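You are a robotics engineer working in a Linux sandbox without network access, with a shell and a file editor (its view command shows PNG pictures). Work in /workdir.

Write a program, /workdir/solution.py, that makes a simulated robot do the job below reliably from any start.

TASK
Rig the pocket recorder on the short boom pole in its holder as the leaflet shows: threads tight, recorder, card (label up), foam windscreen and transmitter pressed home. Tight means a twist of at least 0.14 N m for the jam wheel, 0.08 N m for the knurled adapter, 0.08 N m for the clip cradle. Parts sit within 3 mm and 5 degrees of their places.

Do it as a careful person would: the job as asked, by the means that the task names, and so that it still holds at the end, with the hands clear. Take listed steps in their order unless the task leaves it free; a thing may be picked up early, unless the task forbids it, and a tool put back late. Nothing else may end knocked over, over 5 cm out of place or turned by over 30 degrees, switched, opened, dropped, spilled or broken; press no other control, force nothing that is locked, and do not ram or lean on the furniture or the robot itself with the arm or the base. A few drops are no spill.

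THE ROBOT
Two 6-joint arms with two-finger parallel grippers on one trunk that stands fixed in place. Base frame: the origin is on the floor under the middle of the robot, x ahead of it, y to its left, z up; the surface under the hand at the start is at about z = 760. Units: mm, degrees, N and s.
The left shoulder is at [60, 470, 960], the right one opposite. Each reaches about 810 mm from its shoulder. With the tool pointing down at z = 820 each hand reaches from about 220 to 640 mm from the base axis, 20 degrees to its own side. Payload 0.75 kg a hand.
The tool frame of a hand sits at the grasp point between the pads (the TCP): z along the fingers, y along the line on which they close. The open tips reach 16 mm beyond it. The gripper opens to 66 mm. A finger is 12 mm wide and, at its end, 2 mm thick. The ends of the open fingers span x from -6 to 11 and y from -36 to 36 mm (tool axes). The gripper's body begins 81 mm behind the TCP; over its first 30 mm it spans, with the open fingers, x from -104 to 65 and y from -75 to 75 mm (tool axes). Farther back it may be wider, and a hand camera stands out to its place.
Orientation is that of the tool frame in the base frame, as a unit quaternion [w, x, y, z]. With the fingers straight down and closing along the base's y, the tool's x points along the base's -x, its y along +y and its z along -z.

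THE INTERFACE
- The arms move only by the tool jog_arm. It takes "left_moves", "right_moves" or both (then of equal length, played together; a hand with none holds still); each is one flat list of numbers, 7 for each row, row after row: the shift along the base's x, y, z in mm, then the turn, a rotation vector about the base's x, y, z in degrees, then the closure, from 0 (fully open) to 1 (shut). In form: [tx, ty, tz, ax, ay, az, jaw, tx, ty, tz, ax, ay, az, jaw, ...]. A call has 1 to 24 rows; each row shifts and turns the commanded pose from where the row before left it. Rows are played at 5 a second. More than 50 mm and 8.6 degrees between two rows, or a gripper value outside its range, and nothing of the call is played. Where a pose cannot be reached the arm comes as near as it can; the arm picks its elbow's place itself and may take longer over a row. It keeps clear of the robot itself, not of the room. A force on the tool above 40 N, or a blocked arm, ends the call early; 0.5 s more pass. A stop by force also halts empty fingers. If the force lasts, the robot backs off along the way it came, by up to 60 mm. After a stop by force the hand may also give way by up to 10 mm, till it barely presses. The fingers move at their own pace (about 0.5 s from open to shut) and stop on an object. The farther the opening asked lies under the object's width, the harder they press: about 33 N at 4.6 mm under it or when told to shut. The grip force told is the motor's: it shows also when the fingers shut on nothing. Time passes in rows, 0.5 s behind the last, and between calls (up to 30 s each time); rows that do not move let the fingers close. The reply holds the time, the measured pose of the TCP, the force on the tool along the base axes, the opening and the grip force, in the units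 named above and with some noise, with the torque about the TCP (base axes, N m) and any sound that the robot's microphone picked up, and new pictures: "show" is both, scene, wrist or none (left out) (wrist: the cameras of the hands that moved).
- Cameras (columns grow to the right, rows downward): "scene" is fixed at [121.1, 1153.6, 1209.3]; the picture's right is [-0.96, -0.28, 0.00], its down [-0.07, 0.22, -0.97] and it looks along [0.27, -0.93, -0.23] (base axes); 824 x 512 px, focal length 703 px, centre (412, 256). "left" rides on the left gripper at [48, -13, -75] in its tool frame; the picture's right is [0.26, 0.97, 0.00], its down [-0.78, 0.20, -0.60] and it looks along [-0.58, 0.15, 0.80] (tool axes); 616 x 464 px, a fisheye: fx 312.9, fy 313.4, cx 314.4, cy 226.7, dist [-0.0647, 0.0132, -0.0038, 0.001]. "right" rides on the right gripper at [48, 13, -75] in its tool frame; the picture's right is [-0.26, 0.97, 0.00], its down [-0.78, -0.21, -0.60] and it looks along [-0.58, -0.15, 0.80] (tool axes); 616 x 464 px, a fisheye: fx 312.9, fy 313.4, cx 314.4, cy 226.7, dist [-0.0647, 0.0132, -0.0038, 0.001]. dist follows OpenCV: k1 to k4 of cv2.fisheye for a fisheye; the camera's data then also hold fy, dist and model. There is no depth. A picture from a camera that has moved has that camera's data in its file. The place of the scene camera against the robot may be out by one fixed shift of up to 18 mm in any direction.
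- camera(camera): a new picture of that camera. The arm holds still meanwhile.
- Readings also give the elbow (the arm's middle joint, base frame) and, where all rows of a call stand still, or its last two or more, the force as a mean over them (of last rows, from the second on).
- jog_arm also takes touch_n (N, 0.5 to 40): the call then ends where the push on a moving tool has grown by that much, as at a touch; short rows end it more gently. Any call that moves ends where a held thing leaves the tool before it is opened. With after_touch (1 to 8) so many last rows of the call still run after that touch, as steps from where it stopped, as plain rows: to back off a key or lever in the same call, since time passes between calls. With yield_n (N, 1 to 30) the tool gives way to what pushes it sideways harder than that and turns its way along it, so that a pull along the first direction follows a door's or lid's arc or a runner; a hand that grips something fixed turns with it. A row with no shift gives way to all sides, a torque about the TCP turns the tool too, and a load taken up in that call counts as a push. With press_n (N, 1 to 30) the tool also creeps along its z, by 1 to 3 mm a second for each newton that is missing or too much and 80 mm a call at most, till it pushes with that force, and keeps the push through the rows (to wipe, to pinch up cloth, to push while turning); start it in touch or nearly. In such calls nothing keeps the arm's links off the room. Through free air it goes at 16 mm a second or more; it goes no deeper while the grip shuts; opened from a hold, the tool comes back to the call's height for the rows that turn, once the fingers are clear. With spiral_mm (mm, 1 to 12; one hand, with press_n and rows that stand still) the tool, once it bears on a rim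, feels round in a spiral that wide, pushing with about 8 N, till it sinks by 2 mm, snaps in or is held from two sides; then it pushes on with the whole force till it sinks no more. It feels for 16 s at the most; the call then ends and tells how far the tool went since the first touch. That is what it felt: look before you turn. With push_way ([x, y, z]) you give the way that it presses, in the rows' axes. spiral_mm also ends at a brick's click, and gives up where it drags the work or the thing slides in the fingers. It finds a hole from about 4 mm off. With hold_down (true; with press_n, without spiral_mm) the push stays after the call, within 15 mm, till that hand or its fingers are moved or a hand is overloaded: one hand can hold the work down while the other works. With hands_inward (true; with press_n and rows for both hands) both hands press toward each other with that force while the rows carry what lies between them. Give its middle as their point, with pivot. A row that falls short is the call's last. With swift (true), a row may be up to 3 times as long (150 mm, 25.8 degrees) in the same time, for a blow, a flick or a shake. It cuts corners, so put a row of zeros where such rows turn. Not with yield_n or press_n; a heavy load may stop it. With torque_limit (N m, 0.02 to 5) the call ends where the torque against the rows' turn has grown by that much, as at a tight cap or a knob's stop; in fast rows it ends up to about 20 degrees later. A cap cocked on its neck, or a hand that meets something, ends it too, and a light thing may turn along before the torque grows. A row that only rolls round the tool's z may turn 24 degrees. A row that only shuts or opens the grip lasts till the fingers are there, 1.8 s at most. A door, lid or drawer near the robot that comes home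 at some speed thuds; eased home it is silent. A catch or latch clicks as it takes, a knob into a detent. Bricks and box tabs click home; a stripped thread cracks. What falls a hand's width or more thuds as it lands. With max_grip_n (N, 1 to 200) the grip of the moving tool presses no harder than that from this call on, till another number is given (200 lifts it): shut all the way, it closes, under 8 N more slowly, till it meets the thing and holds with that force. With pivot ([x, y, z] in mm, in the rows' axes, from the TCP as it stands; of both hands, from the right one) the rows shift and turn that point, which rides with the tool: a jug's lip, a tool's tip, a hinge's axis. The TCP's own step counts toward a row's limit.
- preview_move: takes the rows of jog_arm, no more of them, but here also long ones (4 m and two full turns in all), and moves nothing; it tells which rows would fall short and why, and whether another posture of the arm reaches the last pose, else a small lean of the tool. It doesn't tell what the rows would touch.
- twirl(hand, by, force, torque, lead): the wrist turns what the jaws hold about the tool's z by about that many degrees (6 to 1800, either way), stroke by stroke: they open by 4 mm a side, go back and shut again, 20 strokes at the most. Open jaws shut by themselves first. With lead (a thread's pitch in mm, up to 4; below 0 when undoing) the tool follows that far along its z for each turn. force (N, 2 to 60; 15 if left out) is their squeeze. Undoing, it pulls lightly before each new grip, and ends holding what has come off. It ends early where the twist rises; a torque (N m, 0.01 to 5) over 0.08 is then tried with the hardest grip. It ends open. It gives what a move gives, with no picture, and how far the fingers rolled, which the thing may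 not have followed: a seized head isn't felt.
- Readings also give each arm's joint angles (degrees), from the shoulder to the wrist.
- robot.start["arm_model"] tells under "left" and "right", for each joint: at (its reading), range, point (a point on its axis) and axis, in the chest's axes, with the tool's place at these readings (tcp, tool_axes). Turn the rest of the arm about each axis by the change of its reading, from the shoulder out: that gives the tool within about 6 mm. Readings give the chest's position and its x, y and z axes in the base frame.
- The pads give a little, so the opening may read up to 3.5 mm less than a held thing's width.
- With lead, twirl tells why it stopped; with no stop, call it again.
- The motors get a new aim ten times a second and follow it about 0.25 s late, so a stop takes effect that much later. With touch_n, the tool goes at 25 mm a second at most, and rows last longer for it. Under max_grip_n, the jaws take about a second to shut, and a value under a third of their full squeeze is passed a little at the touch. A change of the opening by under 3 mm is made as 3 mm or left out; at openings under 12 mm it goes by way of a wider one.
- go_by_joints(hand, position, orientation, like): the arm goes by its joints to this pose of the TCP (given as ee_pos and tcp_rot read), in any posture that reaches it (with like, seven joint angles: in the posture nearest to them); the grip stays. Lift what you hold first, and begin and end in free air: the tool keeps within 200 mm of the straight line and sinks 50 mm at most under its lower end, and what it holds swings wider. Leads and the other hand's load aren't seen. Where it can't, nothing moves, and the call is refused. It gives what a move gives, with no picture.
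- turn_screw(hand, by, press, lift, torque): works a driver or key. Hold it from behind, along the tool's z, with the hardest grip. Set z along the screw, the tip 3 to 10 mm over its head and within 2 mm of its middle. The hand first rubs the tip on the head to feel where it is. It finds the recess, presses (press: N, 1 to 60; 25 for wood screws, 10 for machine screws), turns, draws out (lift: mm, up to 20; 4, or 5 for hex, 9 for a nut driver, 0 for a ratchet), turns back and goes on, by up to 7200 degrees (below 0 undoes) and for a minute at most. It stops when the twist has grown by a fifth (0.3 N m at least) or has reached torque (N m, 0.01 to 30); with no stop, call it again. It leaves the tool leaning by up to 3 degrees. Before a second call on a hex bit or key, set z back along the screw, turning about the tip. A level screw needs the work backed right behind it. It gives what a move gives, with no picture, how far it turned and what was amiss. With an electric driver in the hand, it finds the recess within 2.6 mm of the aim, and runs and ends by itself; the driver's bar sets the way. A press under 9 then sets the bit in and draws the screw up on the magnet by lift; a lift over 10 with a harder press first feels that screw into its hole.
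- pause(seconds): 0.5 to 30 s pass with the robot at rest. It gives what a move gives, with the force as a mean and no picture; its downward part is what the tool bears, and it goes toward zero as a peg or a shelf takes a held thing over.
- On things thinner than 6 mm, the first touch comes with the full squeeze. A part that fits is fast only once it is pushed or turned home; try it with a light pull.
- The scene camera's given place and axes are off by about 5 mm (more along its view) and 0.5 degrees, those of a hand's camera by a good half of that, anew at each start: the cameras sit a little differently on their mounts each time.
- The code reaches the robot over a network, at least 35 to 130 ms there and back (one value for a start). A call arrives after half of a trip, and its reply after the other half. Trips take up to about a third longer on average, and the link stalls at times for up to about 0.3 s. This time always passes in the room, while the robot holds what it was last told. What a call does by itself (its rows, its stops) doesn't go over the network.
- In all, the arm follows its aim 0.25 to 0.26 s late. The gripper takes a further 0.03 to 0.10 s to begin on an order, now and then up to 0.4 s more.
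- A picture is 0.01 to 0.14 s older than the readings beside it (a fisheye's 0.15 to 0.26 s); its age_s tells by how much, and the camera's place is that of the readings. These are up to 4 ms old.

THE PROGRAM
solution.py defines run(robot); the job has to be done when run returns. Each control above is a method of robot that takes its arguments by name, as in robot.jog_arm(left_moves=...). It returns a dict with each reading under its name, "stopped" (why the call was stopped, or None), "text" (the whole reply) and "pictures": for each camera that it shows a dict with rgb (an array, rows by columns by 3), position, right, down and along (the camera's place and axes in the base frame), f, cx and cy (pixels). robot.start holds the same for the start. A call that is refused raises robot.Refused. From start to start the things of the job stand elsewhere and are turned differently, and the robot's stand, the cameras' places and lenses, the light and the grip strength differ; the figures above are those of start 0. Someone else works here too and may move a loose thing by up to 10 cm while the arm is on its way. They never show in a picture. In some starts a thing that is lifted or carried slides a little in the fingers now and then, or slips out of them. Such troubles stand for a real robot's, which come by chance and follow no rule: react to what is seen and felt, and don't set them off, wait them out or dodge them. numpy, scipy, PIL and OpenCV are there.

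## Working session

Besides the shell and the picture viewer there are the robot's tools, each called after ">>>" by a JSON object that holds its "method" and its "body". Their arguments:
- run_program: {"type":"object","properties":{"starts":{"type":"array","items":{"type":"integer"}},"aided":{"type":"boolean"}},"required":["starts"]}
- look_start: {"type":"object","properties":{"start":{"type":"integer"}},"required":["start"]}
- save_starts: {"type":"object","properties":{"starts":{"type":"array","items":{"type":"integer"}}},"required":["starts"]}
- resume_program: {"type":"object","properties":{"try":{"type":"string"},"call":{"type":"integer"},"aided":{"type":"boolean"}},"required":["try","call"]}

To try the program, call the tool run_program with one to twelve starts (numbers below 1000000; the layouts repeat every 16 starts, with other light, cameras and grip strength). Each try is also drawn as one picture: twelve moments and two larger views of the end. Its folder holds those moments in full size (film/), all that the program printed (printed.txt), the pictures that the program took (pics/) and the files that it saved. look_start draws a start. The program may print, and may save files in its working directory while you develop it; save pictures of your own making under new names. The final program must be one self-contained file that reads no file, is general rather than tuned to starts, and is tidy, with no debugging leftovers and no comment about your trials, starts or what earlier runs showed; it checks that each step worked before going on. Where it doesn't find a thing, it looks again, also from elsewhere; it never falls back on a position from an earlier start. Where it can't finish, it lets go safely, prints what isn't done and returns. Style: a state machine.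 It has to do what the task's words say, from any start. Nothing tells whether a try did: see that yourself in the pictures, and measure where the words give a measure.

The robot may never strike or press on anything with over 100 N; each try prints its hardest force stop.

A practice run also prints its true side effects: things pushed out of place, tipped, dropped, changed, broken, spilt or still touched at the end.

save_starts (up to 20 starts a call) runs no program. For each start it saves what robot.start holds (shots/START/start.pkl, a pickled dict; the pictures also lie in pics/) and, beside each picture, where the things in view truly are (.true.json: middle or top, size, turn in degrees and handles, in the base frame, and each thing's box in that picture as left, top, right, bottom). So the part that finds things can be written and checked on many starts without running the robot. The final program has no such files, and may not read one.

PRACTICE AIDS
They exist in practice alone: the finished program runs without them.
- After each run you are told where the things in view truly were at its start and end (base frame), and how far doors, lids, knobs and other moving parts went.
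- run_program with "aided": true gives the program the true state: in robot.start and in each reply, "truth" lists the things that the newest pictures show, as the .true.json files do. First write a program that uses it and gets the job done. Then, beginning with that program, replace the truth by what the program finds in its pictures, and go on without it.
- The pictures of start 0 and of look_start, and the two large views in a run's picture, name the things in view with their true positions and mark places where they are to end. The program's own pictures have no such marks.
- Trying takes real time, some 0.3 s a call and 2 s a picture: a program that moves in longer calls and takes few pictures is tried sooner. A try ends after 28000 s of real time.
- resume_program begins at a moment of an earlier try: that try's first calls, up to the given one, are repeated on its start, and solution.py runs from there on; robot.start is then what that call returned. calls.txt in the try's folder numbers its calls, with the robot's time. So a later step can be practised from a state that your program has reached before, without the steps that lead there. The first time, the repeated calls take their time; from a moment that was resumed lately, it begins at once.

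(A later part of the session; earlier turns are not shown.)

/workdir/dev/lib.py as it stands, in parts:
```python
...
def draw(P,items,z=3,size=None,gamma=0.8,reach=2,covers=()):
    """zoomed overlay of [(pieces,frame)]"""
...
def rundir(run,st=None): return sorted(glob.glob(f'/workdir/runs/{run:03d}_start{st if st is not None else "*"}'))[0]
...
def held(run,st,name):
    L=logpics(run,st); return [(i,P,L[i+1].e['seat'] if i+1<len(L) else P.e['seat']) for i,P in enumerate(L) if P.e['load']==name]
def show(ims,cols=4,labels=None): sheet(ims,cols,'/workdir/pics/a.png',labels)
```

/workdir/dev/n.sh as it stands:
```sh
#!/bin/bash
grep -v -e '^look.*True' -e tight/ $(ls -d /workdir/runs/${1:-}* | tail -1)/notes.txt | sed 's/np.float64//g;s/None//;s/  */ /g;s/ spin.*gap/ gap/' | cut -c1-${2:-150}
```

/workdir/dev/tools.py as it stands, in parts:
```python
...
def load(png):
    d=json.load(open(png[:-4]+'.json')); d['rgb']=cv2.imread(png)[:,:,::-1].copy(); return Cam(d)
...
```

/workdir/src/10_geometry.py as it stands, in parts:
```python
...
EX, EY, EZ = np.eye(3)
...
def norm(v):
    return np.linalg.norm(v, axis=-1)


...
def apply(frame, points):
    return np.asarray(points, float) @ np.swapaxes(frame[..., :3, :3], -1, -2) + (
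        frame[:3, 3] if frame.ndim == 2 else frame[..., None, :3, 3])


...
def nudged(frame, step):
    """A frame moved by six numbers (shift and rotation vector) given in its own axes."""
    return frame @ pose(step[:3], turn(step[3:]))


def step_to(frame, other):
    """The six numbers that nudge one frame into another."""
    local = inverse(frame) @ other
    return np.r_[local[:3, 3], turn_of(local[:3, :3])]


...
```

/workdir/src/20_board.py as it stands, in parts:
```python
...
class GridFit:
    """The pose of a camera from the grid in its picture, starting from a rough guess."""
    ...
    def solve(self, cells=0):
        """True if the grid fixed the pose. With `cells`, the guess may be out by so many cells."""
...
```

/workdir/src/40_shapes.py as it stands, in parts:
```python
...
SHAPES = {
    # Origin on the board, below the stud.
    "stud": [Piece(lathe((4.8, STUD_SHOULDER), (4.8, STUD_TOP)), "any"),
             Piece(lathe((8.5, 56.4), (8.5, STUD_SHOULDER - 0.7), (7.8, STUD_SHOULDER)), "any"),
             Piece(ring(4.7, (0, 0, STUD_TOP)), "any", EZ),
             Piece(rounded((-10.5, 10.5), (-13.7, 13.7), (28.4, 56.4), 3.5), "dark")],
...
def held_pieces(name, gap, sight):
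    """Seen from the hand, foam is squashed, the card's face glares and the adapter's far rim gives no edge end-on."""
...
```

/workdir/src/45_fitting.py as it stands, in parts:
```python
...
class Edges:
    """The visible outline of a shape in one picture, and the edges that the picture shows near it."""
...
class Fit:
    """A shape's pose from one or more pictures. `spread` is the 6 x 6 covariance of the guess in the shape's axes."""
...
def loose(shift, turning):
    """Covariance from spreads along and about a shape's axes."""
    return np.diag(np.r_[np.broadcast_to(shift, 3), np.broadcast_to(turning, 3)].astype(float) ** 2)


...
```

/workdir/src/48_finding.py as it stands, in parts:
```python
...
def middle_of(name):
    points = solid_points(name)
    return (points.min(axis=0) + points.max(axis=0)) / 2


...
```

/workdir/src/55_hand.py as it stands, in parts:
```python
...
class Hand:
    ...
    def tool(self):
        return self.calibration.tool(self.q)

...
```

View /workdir/pics/a.png

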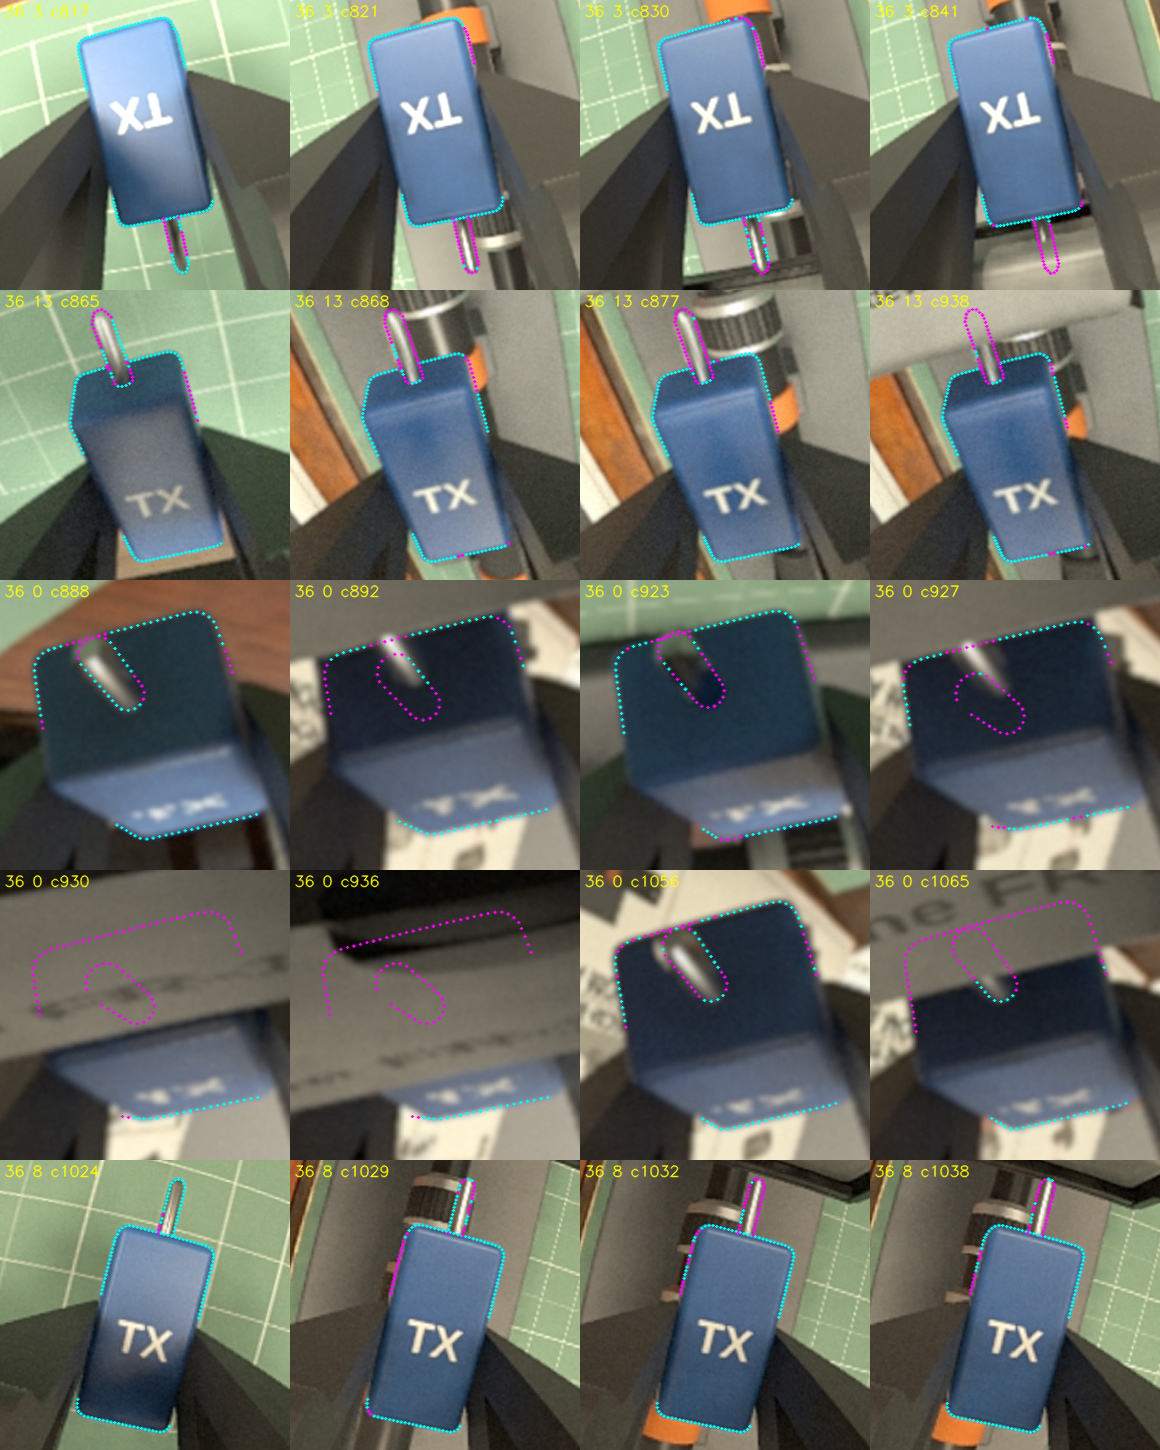

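```bash
cd /workdir/dev; sed -n '/set in the transmitter/,$p' /workdir/runs/036_start13/notes.txt | grep -e '^look' -e tight/ | head -24 | cut -c1-110; cat > t25.py <<'EOF'
from lib import *
H=held(36,13,'transmitter')
for i,P,seat in H[:5]:
    t=[t for t in P.e['truth'] if t['name']=='plug-in transmitter'][0]
    print(P.e['call'],P.e['q'].round(),t['centre'],t['foot_top_z'],t['tilt'],P.located)
    pieces=SHAPES['transmitter']
    for dy in (0,-2,-4):
        g=P.tool@nudged(seat,np.array([0,dy,0,0,0,0.]))
        f=Fit([P],pieces[:1],g,loose((1,3,1),(4,1,1)),(5,3,2,2,2))
        print('   ',dy,step_to(P.tool@seat,f.frame),round(f.quality,2),np.sqrt(np.diag(f.spread)),apply(f.frame,middle_of('transmitter'))[2]+771)
EOF
python t25.py
```

```text
look 110 call 852 right True [-0.3 -0.1 -0.2 -0.2  0.1  0. ]
look 111 call 855 right True [-1.4 -1.4 -0.9  0.1 -0.   0. ]
look 112 call 859 right True [-0.7 -0.7 -0.3  0.  -0.   0. ]
look 113 call 865 right True [ 0.2  0.1  0.5  0.  -0.1 -0. ]
   tight/wide 0.67 0.68 0.72 [-0.1 -0.6  0.2 -0.5  0.1  0.1]
look 114 call 868 right True [ 0.2  0.3 -0.3  0.   0.1 -0.1]
   tight/wide 0.38 0.58 0.73 [ 0.4 -3.6 -0.3 -4.8 -0.2 -0.2]
look 115 call 871 right True [ 0.  -0.2  0.6  0.  -0.1 -0. ]
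   tight/wide 0.58 0.58 0.73 [-0.1 -0.5  0.1 -0.5  0.1  0.4]
look 116 call 877 right True [ 0.1  0.2  0.1 -0.  -0.1  0.1]
   tight/wide 0.61 0.62 0.72 [-0.  -0.1  0.  -0.1  0.   0.3]
look 117 call 894 right True [-0.2 -0.   0.2 -0.   0.1  0. ]
   tight/wide 0.63 0.64 0.72 [ 0.  0. -0.  0. -0. -0.]
look 118 call 900 right True [-0.4  0.2  0.2 -0.   0.  -0. ]
   tight/wide 0.64 0.64 0.72 [-0.1 -0.5  0.1 -0.5  0.1  0.3]
look 119 call 918 right True [ 0.1  0.3  0.4 -0.  -0.   0. ]
   tight/wide 0.61 0.62 0.72 [-0.1 -0.2  0.1 -0.2  0.1  0.6]
look 120 call 924 right True [-0.1 -0.  -0.2  0.   0.  -0. ]
   tight/wide 0.63 0.64 0.72 [-0.  -0.1 -0.  -0.1  0.   0.4]
look 121 call 938 right True [ 0.   0.2  0.  -0.   0.  -0. ]
   tight/wide 0.59 0.6 0.72 [-0.1 -0.6  0.1 -0.6  0.1  0. ]
look 122 call 954 right True [-0.8  0.3  1.5 -0.1 -0.   0. ]
look 123 call 957 right True [-0.3  0.6 -0.1 -0.  -0.1 -0. ]
look 124 call 960 right True [-0.3  0.1  1.7  0.   0.   0.1]
865 [  32.    8.  132.   11.   50. -154.] [278.0, -309.0, 815.0] [807.0, 823.0] 91 True
    0 [-0.21 -0.87  0.28 -0.79  0.13  0.05] 0.82 [0.23 0.85 0.27 0.83 0.31 0.66] 814.412363555726
    -2 [-0.27 -1.13  0.36 -1.05  0.2   0.12] 0.82 [0.23 0.84 0.26 0.83 0.31 0.67] 814.2701796981814
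    -4 [-0.35 -1.5   0.48 -1.37  0.24  0.15] 0.83 [0.23 0.84 0.25 0.83 0.32 0.66] 814.0594729951018
868 [ 45.  39.  57.  11.  74. -45.] [438.0, -53.0, 917.0] [907.0, 927.0] 85 True
    0 [ 0.04  0.17  0.    0.23 -0.06 -0.08] 0.73 [0.27 0.99 0.24 1.05 0.37 0.7 ] 918.8988025764407
    -2 [-0.04 -0.17  0.06 -0.14  0.02  0.02] 0.74 [0.27 1.   0.24 1.07 0.37 0.7 ] 918.742589111474
    -4 [-0.65 -2.39  0.66 -2.2   0.48 -0.26] 0.74 [0.23 0.96 0.22 1.03 0.34 0.69] 917.5302860310283
871 [ 45.  39.  55.   8.  78. -44.] [440.0, -65.0, 920.0] [911.0, 928.0] 89 True
    0 [-0.02  0.05  0.04  0.11  0.02  0.04] 0.72 [0.21 0.88 0.22 0.94 0.33 0.7 ] 922.3227317636052
    -2 [-0.07 -0.17  0.1  -0.09  0.07  0.14] 0.73 [0.21 0.89 0.22 0.96 0.33 0.7 ] 922.199589136581
    -4 [-0.12 -0.43  0.12 -0.39  0.13  0.23] 0.73 [0.22 0.89 0.22 0.96 0.33 0.7 ] 922.0814216048227
877 [ 45.  39.  54.   7.  78. -44.] [442.0, -67.0, 922.0] [914.0, 931.0] 90 True
    0 [ 0.01  0.22  0.02  0.32 -0.02  0.12] 0.8 [0.21 0.85 0.21 0.89 0.33 0.69] 924.7226607159487
    -2 [-0.02  0.03  0.05  0.1   0.02  0.23] 0.81 [0.22 0.86 0.21 0.9  0.33 0.68] 924.6350505651205
    -4 [-0.08 -0.21  0.11 -0.12  0.07  0.29] 0.81 [0.22 0.87 0.21 0.91 0.33 0.68] 924.5011084561079
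894 [ 45.  40.  56.   8.  77. -44.] [439.0, -67.0, 911.0] [903.0, 919.0] 90 True
    0 [-0.01  0.04  0.01  0.07  0.02 -0.02] 0.81 [0.22 0.88 0.21 0.93 0.35 0.69] 913.1323952025068
    -2 [-0.06 -0.22  0.06 -0.2   0.06  0.09] 0.82 [0.22 0.89 0.21 0.94 0.35 0.69] 912.9946361024249
    -4 [-0.09 -0.44  0.09 -0.45  0.1   0.2 ] 0.8 [0.22 0.9  0.21 0.95 0.35 0.69] 912.8908055869471
```

```bash
cd /workdir/dev; cat > t25.py <<'EOF'
from lib import *
ims=[];lab=[]
for run,st in ((36,13),(36,3),(36,0),(36,8)):
  H=held(run,st,'transmitter')
  d=rundir(run,st); 
  S=[pickle.load(open(f,'rb')) for f in glob.glob(d+'/state_*.pkl')]; S=[s for s in S if s['extra']['state']=='set in the transmitter'][0]
  R=S['parts']['recorder']; print(st,'believed recorder',apply(R,(0,0,15.1))+(0,0,771))
  H=[h for h in H if norm(h[1].tool[:3,3]-R[:3,3])<140][:4]
  for i,P,seat in H:
    t=[t for t in P.e['truth'] if t['name']=='pocket recorder']
    f=Fit([P],SHAPES['recorder'],R,loose(2,0.3),(10,7,5,3,2,2),[(SHAPES['transmitter'],P.tool@seat)])
    g=GridFit(P,P.frame); ok=g.solve()
    print(P.e['call'],t and t[0]['foot_top_z'],step_to(R,f.frame),round(f.quality,2),round(f.seen,2),np.sqrt(np.diag(f.spread))[:3],'grid',g.support,np.sqrt(np.diag(np.linalg.inv(g.information+1e-3*np.eye(6))))[:3])
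    if i in (H[0][0],H[2][0]):
        im=P.rgb.copy()
        for e in (Edges(P,SHAPES['recorder'],f.frame,2,[(SHAPES['transmitter'],P.tool@seat)]),):
            if e.count:
              for p,s,o in zip(e.pixels,e.strength,e.offset): cv2.circle(im,tuple(map(int,(p*4).round())),4,(0,255,255) if s>.25 and abs(o)<1 else (255,0,255),-1,cv2.LINE_AA,2)
        ims.append(cv2.resize(im,None,fx=.62,fy=.62,interpolation=cv2.INTER_AREA)); lab.append('%d %d'%(st,P.e['call']))
show(ims,4,lab)
EOF
python t25.py
```

```text
13 believed recorder [ 75.81  -7.75 918.26]
868 [903.0, 933.0] [-0.25 -0.49  0.46 -0.02  0.01  0.04] 0.83 0.1 [1.08 0.22 1.65] grid 781 [0.56 0.53 0.74]
871 [903.0, 933.0] [ 0.54 -0.12  2.14 -0.1   0.05  0.12] 0.52 0.14 [0.17 0.14 0.27] grid 797 [0.65 0.62 0.73]
877 [903.0, 933.0] [ 0.4  -0.27  2.07 -0.03  0.04  0.12] 0.62 0.14 [0.17 0.14 0.27] grid 816 [0.63 0.61 0.73]
894 [903.0, 933.0] [ 0.35  0.01  1.74 -0.14  0.07  0.06] 0.6 0.15 [0.14 0.13 0.22] grid 857 [0.61 0.57 0.68]
3 believed recorder [ 75.94  -7.94 918.56]
821 [903.0, 933.0] [-0.25 -0.53  1.06 -0.1  -0.    0.03] 0.74 0.3 [0.21 0.25 0.31] grid 1011 [0.64 0.48 0.54]
824 [903.0, 933.0] [-0.08  0.07  0.7   0.03 -0.05 -0.06] 0.75 0.3 [0.18 0.24 0.26] grid 1021 [0.65 0.45 0.53]
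830 [903.0, 933.0] [ 0.03  0.44  0.37  0.08 -0.08 -0.05] 0.82 0.28 [0.17 0.18 0.22] grid 935 [0.7  0.55 0.66]
841 [903.0, 933.0] [-0.25 -0.01  0.67 -0.25  0.02  0.13] 0.81 0.36 [0.14 0.13 0.16] grid 928 [0.7  0.52 0.54]
0 believed recorder [ 73.31  -8.15 919.35]
892 [903.0, 933.0] [ 0.85  1.18 -0.42  0.15 -0.92  0.1 ] 0.45 0.18 [0.1  0.08 0.07] grid 266 [1.49 1.11 2.13]
923 [903.0, 933.0] [-1.14  0.29 -1.81  0.04  0.   -0.02] 0.26 0.28 [1.61 0.93 0.92] grid 2247 [0.05 0.06 0.07]
927 [903.0, 933.0] [ 0.71  1.36 -0.41  0.03 -0.95  0.05] 0.48 0.17 [0.09 0.07 0.07] grid 261 [1.66 1.12 2.24]
930 [903.0, 933.0] [-0.69 -1.27 -1.    0.05  0.05  0.03] 0.06 0.41 [0.16 0.21 0.1 ] grid 56 [4.9 4.2 9. ]
8 believed recorder [ 81.75  -9.51 918.33]
1029 [903.0, 933.0] [ 1.18 -0.19 -0.01  0.06 -0.07  0.09] 0.87 0.17 [0.28 0.26 0.63] grid 1136 [0.64 0.43 0.46]
1032 [903.0, 933.0] [ 0.84 -0.52  0.53  0.07 -0.14  0.04] 0.9 0.19 [0.21 0.13 0.36] grid 1083 [0.66 0.44 0.45]
1038 [903.0, 933.0] [ 0.86 -0.77  1.33  0.01 -0.1   0.04] 0.94 0.19 [0.19 0.11 0.32] grid 1172 [0.64 0.42 0.43]
1052 [903.0, 933.0] [ 0.86 -0.45  0.87 -0.06 -0.08  0.  ] 0.88 0.25 [0.17 0.08 0.25] grid 1049 [0.7  0.46 0.48]
```

View /workdir/pics/a.png

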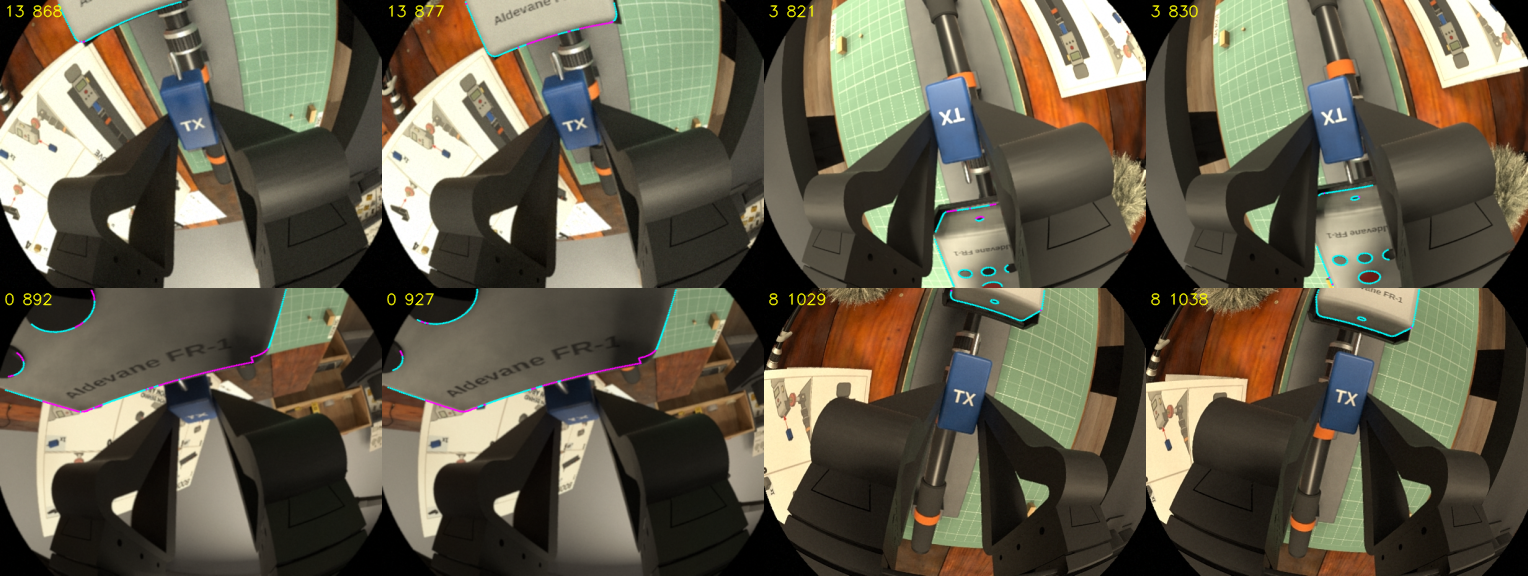

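```bash
cd /workdir/dev; ./n.sh 036_start0 100 | sed -n '/CHECKPOINT 1082/,/CHECKPOINT 12/p' | grep -e '^press' -e ^fit -e ^take -e TRUE | tail -n +12 | head -24; echo; ./n.sh 036_start8 100 | sed -n '/set in the transmitter/,$p' | grep -e '^plan' -e '^press' -e ^fit -e ^enter -e TRUE -e heard;  for s in 10 13; do echo == $s; ./n.sh 036_start$s 130 | sed -n '/set on the foam/,/set in the tr/p' | grep -v -e '^look' | head -42; done
```

```text
fit transmitter [-0. 0.6 6.5 0.6 -0.5 0.2] 0.57
 TRUE clip cradle [537.0, -100.0, 902.0] 166.0 0
 TRUE plug-in transmitter [552.0, -40.0, 922.0] 166.0 91
fit transmitter [-0.9 0.5 5.4 0.9 0. 0.2] 0.71
take transmitter [0.6 0.7 0.5 0.3 0.1 0. ] [4.6 2.6 1. ]
press 1.5 1135 [ 0.6 0.3 4.9 -0.6 -0.3 -0.2] F [15.1 11.2 -0.6] 18.9
press 2.9 1136 [ 0.7 0.4 4.5 -0.3 -0. -0.4] F [-0.9 5.5 -4. ] 18.9
press 4.3 1137 [ 0.7 0.3 4.4 -0.4 -0. -0.3] F [11.6 12.5 2.2] 18.9
press 5.7 1138 [ 0.8 0.4 4.3 -0.4 0. -0.2] F [1.3 9.4 0.3] 18.9
press 7.1 1139 [ 0.7 0.4 4.1 -0.3 -0.1 -0.2] F [12. 15.4 -0.7] 18.9
press 8.5 1140 [ 0.7 0.4 4. -0.5 0.1 -0.2] F [11.7 17.9 0.7] 18.9
press 9.9 1141 [ 0.7 0.4 3.7 -0.4 0. -0.2] F [ 9.2 16.4 0.2] 18.9
press 11.3 1142 [ 0.8 0.4 3.3 -0.2 0.1 -0.1] F [ 8.4 18. 0.8] 18.9
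press 12.7 1143 [ 0.7 0.5 2.9 -0.3 0. -0.1] F [14. 21.8 -0.4] 18.9
fit transmitter [-0.1 0.3 5.8 1.8 -0.2 -0.4] 0.66
 TRUE clip cradle [537.0, -101.0, 902.0] 167.0 0
 TRUE plug-in transmitter [551.0, -41.0, 922.0] 167.0 91
fit transmitter [ 0.7 1.5 4.9 1.4 0. -0.4] 0.68
take transmitter [-0.1 0.5 1.1 0.2 -0.2 0.1] [-8.2 -6.1 0.1]
press 1.5 1187 [ 0.7 1.1 5.4 -0.4 -0.5 -0.6] F [11.3 11.2 -0.9] 18.8
press 2.9 1188 [ 0.8 1.2 5.3 -0.5 -0. -0.8] F [-0.7 4.7 -0.6] 18.8
press 4.3 1189 [ 0.7 1.2 4.9 -0.3 0.1 -0.8] F [-3.8 2.7 -0.2] 18.8
press 5.7 1190 [ 0.6 1.1 4.6 -0.6 -0.2 -0.4] F [ 8.7 11.9 1.1] 18.8
press 7.1 1191 [ 0.8 1.2 4.5 -0.6 0. -0.3] F [ 0.5 8.4 -2.6] 18.8

plan transmitter left grip [ 0. -0.9 -0.4] [-0. 0.4 -0.9] direct 
enter 0 0 1043 [ 0. 0.4 13.9 0. -0.1 -0.2] F [-7.7 3.2 -0.6] 18.7
enter 0 0 1044 [-1. -0.3 15.1 -0.4 0.1 -0.3] F [ 0.4 -0.3 -0.2] 18.7
enter 0.9 0 1045 [ 0.2 0.3 13. 0. 0.2 -0.1] F [-0.6 0.3 -1.2] 18.7
enter 0.9 0 1046 [ 0.5 -0.2 13.7 -0.4 -0.1 -0.3] F [-2.2 1.4 -0.6] 18.7
enter 3 0 1047 [-0. -0.3 13.3 -0.4 -0.1 -0.5] F [-1. 4.5 1. ] 18.7
enter 3 1 1048 [-0.1 0.3 12.7 -0.5 -0.2 -0.6] F [-1. 3.3 0.1] 18.7
enter 3 1 1049 [-0.1 1.2 10.8 -0.5 0. -0.7] F [ 0.5 2.5 -0.4] 18.7
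enter 3 1 1050 [-0.3 1.2 6.7 0.1 -0.2 -0. ] F [-8. 5.8 -0.9] 18.7
 TRUE plug-in transmitter [494.0, 165.0, 922.0] -180.0 91
press 1.5 1054 [-0.6 1.4 6. -0.2 -0.1 0. ] F [-8.4 9.1 3.6] 18.7
press 2.9 1055 [-0.3 1.3 5.3 -0.3 0. 0.2] F [-7.5 9.4 2.9] 18.7
press 4.3 1056 [-0.4 1.2 4.7 -0.3 0.1 0. ] F [-4.3 9.8 4.9] 18.7
press 5.7 1057 [-0.2 1.3 4.2 -0.3 0. 0. ] F [-5.6 10.9 4.3] 18.7
press 7.1 1058 [-0.3 1.3 3.8 -0.3 -0. -0.1] F [-5.9 12.2 4. ] 18.7
press 8.5 1059 [-0.3 1.3 2.9 -0.2 -0.1 -0.1] F [-9. 15.2 2.4] 18.7
press 8.5 1060 [-0.3 1.2 2.7 -0.4 0.1 -0.1] F [-7.4 15.7 4. ] 18.7
 call 1061 jog_arm ['heard: snap']
press 9.9 1061 [-0.2 1.3 -1.4 -0.2 -0.4 -0.7] F [-2.6 12.7 2.7] 18.7
fit transmitter [-0.6 0.5 -0.2 0.5 -0.7 -0.2] 0.73
 TRUE clip cradle [495.0, 101.0, 902.0] -180.0 0
 TRUE plug-in transmitter [494.0, 158.0, 922.0] -180.0 90
== 10
CHECKPOINT 691 set on the foam t=1077
find foam 35.0 (array([ 96.9, -301.4, 20.4]), -90, 90, 0.56)
front 60.625237 50.64505
front 26.669046 55.52738
plan foam right grip [ 0. -1. 0.2] [ 0. -0.2 -1. ] direct 
refit foam [ 0.3 -0.5 1.1 -3.1 0.2 0.1] 0.6 1.0
take foam [-1.3 -0.2 -0.4 0. 0.3 0.1] [-4.2 -1.1 1.8]
inspect foam [-0.2 -0.7 0.8 -0.7 -0.6 -0.2] 0.55 0.84 38.5 TRUTH [ 0.2 -1.5 -0.4] tilt 86/90
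inspect foam [ 0.2 -20.7 15.2 -67.3 0. 0.1] 0.66 0.75 38.5 TRUTH [ 0.3 -1. 0.8] tilt 22/93
TROUBLE 717 set on the foam the foam has slid in the fingers
inspect foam [ 0. 0. -0. 0.4 0.2 -0.1] 0.61 0.75 38.5 TRUTH [-0.3 -1.5 -0.8] tilt 78/149
 TRUE foam windscreen [422.0, -342.0, 794.0] 146.0 180
CHECKPOINT 729 set on the foam t=1142
find foam 35.0 (array([ 71.8, -175.5, 22.4]), -34, 90, 0.37)
front 114.31812 131.11325
front 93.6015 51.33335
front 75.33568 57.42894
front 84.09892 55.7212
TROUBLE 750 set on the foam the front of the foam was not seen
 TRUE foam windscreen [422.0, -342.0, 794.0] 146.0 180
CHECKPOINT 755 set on the foam t=1188
find foam 35.0 (array([ 71.1, -175.2, 23.4]), -34, 90, 0.35)
front 76.059784 57.684093
front 77.505005 43.02449
front 78.00716 58.13977
front 93.23076 53.504898
TROUBLE 776 set on the foam the front of the foam was not seen
 TRUE foam windscreen [422.0, -342.0, 794.0] 146.0 180
CHECKPOINT 781 set on the foam t=1233
find foam 35.0 (array([ 69.3, -172. , 22.1]), -27, 89, 0.29)
find foam 200.0 (array([ 71.8, -175.6, 22.7]), -34, 89, 0.39)
find foam 35.0 (array([ 71.6, -174.8, 23.1]), -34, 91, 0.35)
front 88.46403 67.85643
front 90.29048 49.66781
front 78.03592 56.50464
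front 95.16095 60.518856
TROUBLE 816 set on the foam the front of the foam was not seen
 TRUE foam windscreen [422.0, -342.0, 794.0] 146.0 180
CHECKPOINT 821 set on the foam t=1303
find foam 35.0 (array([ 70.8, -172. , 21.6]), -27, 90, 0.24)
find foam 200.0 (array([ 71.8, -171.7, 21. ]), -30, 91, 0.26)
find foam 1000.0 (array([ 46.1, -213.2, 23.3]), 144, 89, 0.51)
== 13
CHECKPOINT 731 set on the foam t=1123
find foam 35.0 (array([ 51.3, -301.7, 20.4]), 90, 86, 0.48)
front 19.366432 83.22206
plan foam right grip [ 0. -1. 0.1] [ 0. -0.1 -1. ] direct 
refit foam [0.7 0. 0. 0.9 0.7 0.5] 0.53 1.0
take foam [ 0.1 -1. -0.8 -0.2 -0. 0.4] [ 1.7 -1. -0.4]
inspect foam [-0.1 -0.8 -0. 0.3 -0.1 -0.6] 0.51 0.83 38.7 TRUTH [-0.8 -1.4 -0.2] tilt 87/90
inspect foam [-0.3 -5.3 0.1 -1.5 -0.1 0.3] 0.55 0.84 37.8 TRUTH [-0.5 0.3 0.9] tilt 88/91
TROUBLE 753 set on the foam the foam has slid in the fingers
inspect foam [ 0.1 -0.1 0. 0.1 -0. 0.2] 0.57 0.83 37.8 TRUTH [-0.4 -0.3 0.6] tilt 89/93
 TRUE foam windscreen [367.0, -300.0, 792.0] -179.0 90
CHECKPOINT 765 set on the foam t=1176
find foam 35.0 (array([ 3.4, -127.6, 20.4]), 0, 90, 0.44)
front 38.32019 69.533005
plan foam right grip [ 0. -1. -0.2] [-0. 0.2 -1. ] direct 
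refit foam [-0.1 0.7 -0.2 -2. 2. -0.5] 0.56 1.0
take foam [-1.3 -0.6 -0.2 0.7 -0.1 -0.5] [ 1.8 -0.3 -1.6]
inspect foam [ 0.1 -1.2 -0.2 1.9 -0.3 0.2] 0.64 0.73 37.8 TRUTH [-0.1 -1.8 -1.6] tilt 90/90
inspect foam [ 0. 0. 0.1 0.4 -0.2 -0.1] 0.66 0.73 37.8 TRUTH [ 0.4 -1.8 -0.7] tilt 90/90
inspect foam [ 0.3 1.9 -0.5 2.9 0. -0.2] 0.69 0.78 57.3 TRUTH [ 0.6 -1.4 -0.8] tilt 92/89
inspect foam [ 0.1 0.6 -0. 1.8 -0.2 -0.1] 0.7 0.78 57.3 TRUTH [ 0.9 -0.7 -0.7] tilt 93/89
near 805 [ 0.8 0.5 28.1 3.5 -0.3 0.7] F [3.3 1.6 0. ] 57.3
enter 0 0 806 [ 0.2 0.9 24.2 -0.1 -0. 0.4] F [-6.1 -2.3 -0.4] 57.3
enter 0 0 807 [ 0.8 0.1 23.3 -1.2 -0.1 1.1] F [4.7 1.7 0.2] 57.3
enter 0 0 808 [-0.8 0.1 23.5 -1.2 -0.1 0.7] F [-1.3 -0.7 -1.2] 57.3
enter 0.75 0 809 [ 0.7 0.3 22.2 -1. -0.1 1.2] F [4.3 0.7 0.6] 57.3
enter 0.75 0 810 [ 0.3 0.4 21.1 -1. -0.2 1.3] F [4.1 1.3 1. ] 57.3
enter 0.75 0 811 [ 0. -0.1 17.4 -0.1 -0.1 0.2] F [-5.4 -0.6 -1. ] 57.3
inspect foam [-0. 0. 0.1 0.1 0.1 -0.1] 0.63 0.78 57.3 TRUTH [ 0.1 -0.5 -0.1] tilt 89/84
 TRUE foam windscreen [439.0, -255.0, 920.0] 180.0 84
CHECKPOINT 814 press the foam home t=1251
press 1.25 815 [ 0.3 -0.2 13.9 -0.1 -0. 0. ] F [-5.1 -3.6 -1. ] 57.3
press 1.25 816 [ 0.6 -0.3 12.5 -0.2 -0.2 0.1] F [-5.3 -5.2 -0.4] 57.3
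press 1.25 817 [ 0.7 -0.2 11.2 -0.3 -0.2 -0. ] F [-5.4 -6. -1.1] 57.3
press 1.25 818 [ 0.2 0.1 10.1 -0.4 -0.3 0. ] F [ 0.4 -1.7 -0.9] 57.3
press 1.25 819 [ 0.6 -0.4 8.7 -0.5 -0.2 -0. ] F [-6.5 -6.2 -0.3] 57.3
press 1.25 820 [ 0.1 -0.2 7.8 -0.4 -0. 0. ] F [ 0.4 -3.2 0.3] 57.3
press 1.25 821 [ 0.3 -0.3 6.9 -0.4 -0.1 0. ] F [-5.6 -6.2 -0.8] 57.3
press 1.25 822 [ 0.2 -0.4 6.1 -0.4 -0.1 0.1] F [-4.8 -6. 0. ] 57.3
press 1.25 823 [ 0.3 -0.5 5.5 -0.4 -0.3 0.1] F [-3.2 -5.4 -0.4] 57.3
press 2.55 824 [ 0.4 -0.3 4.6 -0.3 -0.1 0.2] F [-2.6 -4.4 -1.7] 57.3
press 2.55 825 [ 0.4 -0.9 3.8 -0.5 -0.1 -0.1] F [-6. -6.8 -1.4] 57.3
```

```bash
cd /workdir/dev; grep -B3 'inspect foam' /workdir/runs/036_start10/notes.txt | grep tight; cat > t24.py <<'EOF'
from lib import *
ims=[];lab=[]
for run,st,ks in ((36,10,(0,1)),(36,13,(0,1))):
    H=held(run,st,'foam')
    for k in ks:
        i,P,seat=H[k]
        ims.append(draw(P,[(held_pieces('foam',P.e['gap'],EZ),P.tool@P.e['seat'])],size=360)); lab.append('%d %d c%d'%(run,st,P.e['call']))
show(ims,4,lab)
EOF
python t24.py
```

```text
   tight/wide 0.55 0.55 0.84 [ 0.  -0.   0.  -0.  -0.2 -0.2]
   tight/wide 0.55 0.65 0.74 [  0.3 -19.9  14.2 -64.2   0.2   0.4]
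   tight/wide 0.53 0.53 0.84 [ 0.1  0.  -0.  -0.  -0.2 -0.5]
   tight/wide 0.53 0.66 0.75 [  0.6 -20.8  15.2 -67.3  -0.3   0.5]
   tight/wide 0.61 0.63 0.75 [-0.1 -3.1 -0.8 -8.8  1.  -0.8]
```

View /workdir/pics/a.png

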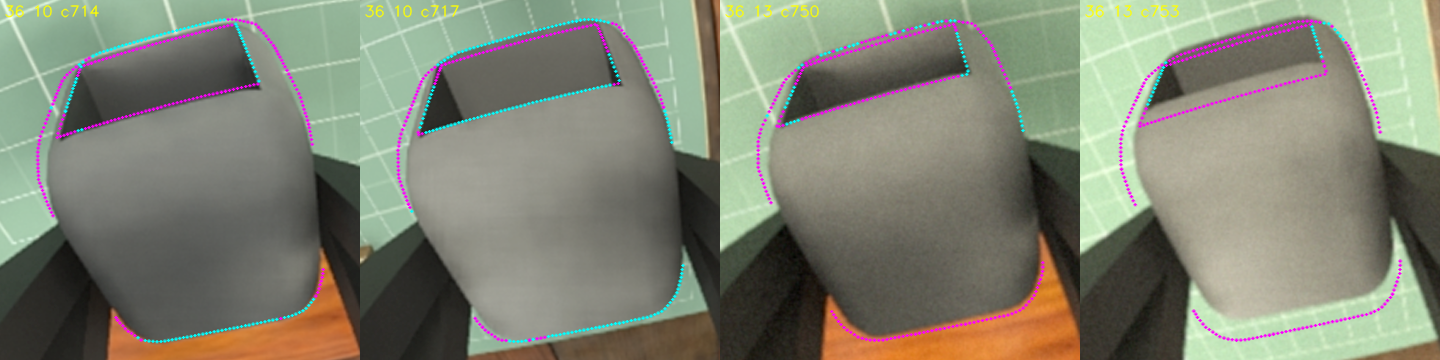

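```bash
cd /workdir; ls; wc -l src/*; cat dev/build.py
```

```text
dev
pics
runs
shots
solution.py
src
start0
   192 src/10_geometry.py
   239 src/20_board.py
    99 src/30_calibration.py
   144 src/40_shapes.py
   160 src/45_fitting.py
   168 src/48_finding.py
    58 src/50_room.py
   249 src/55_hand.py
   225 src/60_bench.py
   272 src/70_handling.py
   269 src/80_rigging.py
   159 src/85_pressing.py
    52 src/90_machine.py
  2286 total
import glob,sys,base64,zlib
parts=[open(f).read() for f in sorted(glob.glob('/workdir/src/*.py'))]
for f in sys.argv[1:]:
    if ':' in f:
        run,call=f.split(':'); d=glob.glob(f'/workdir/runs/{run}*')[0]
        parts.append('RESUMED_AT=%s\nSTATE=%r'%(call,base64.b64encode(zlib.compress(open(f'{d}/state_{call}.pkl','rb').read())).decode()))
    else: parts.append(open(f).read())
open('/workdir/solution.py','w').write('\n\n\n'.join(p.strip('\n') for p in parts)+'\n')
```

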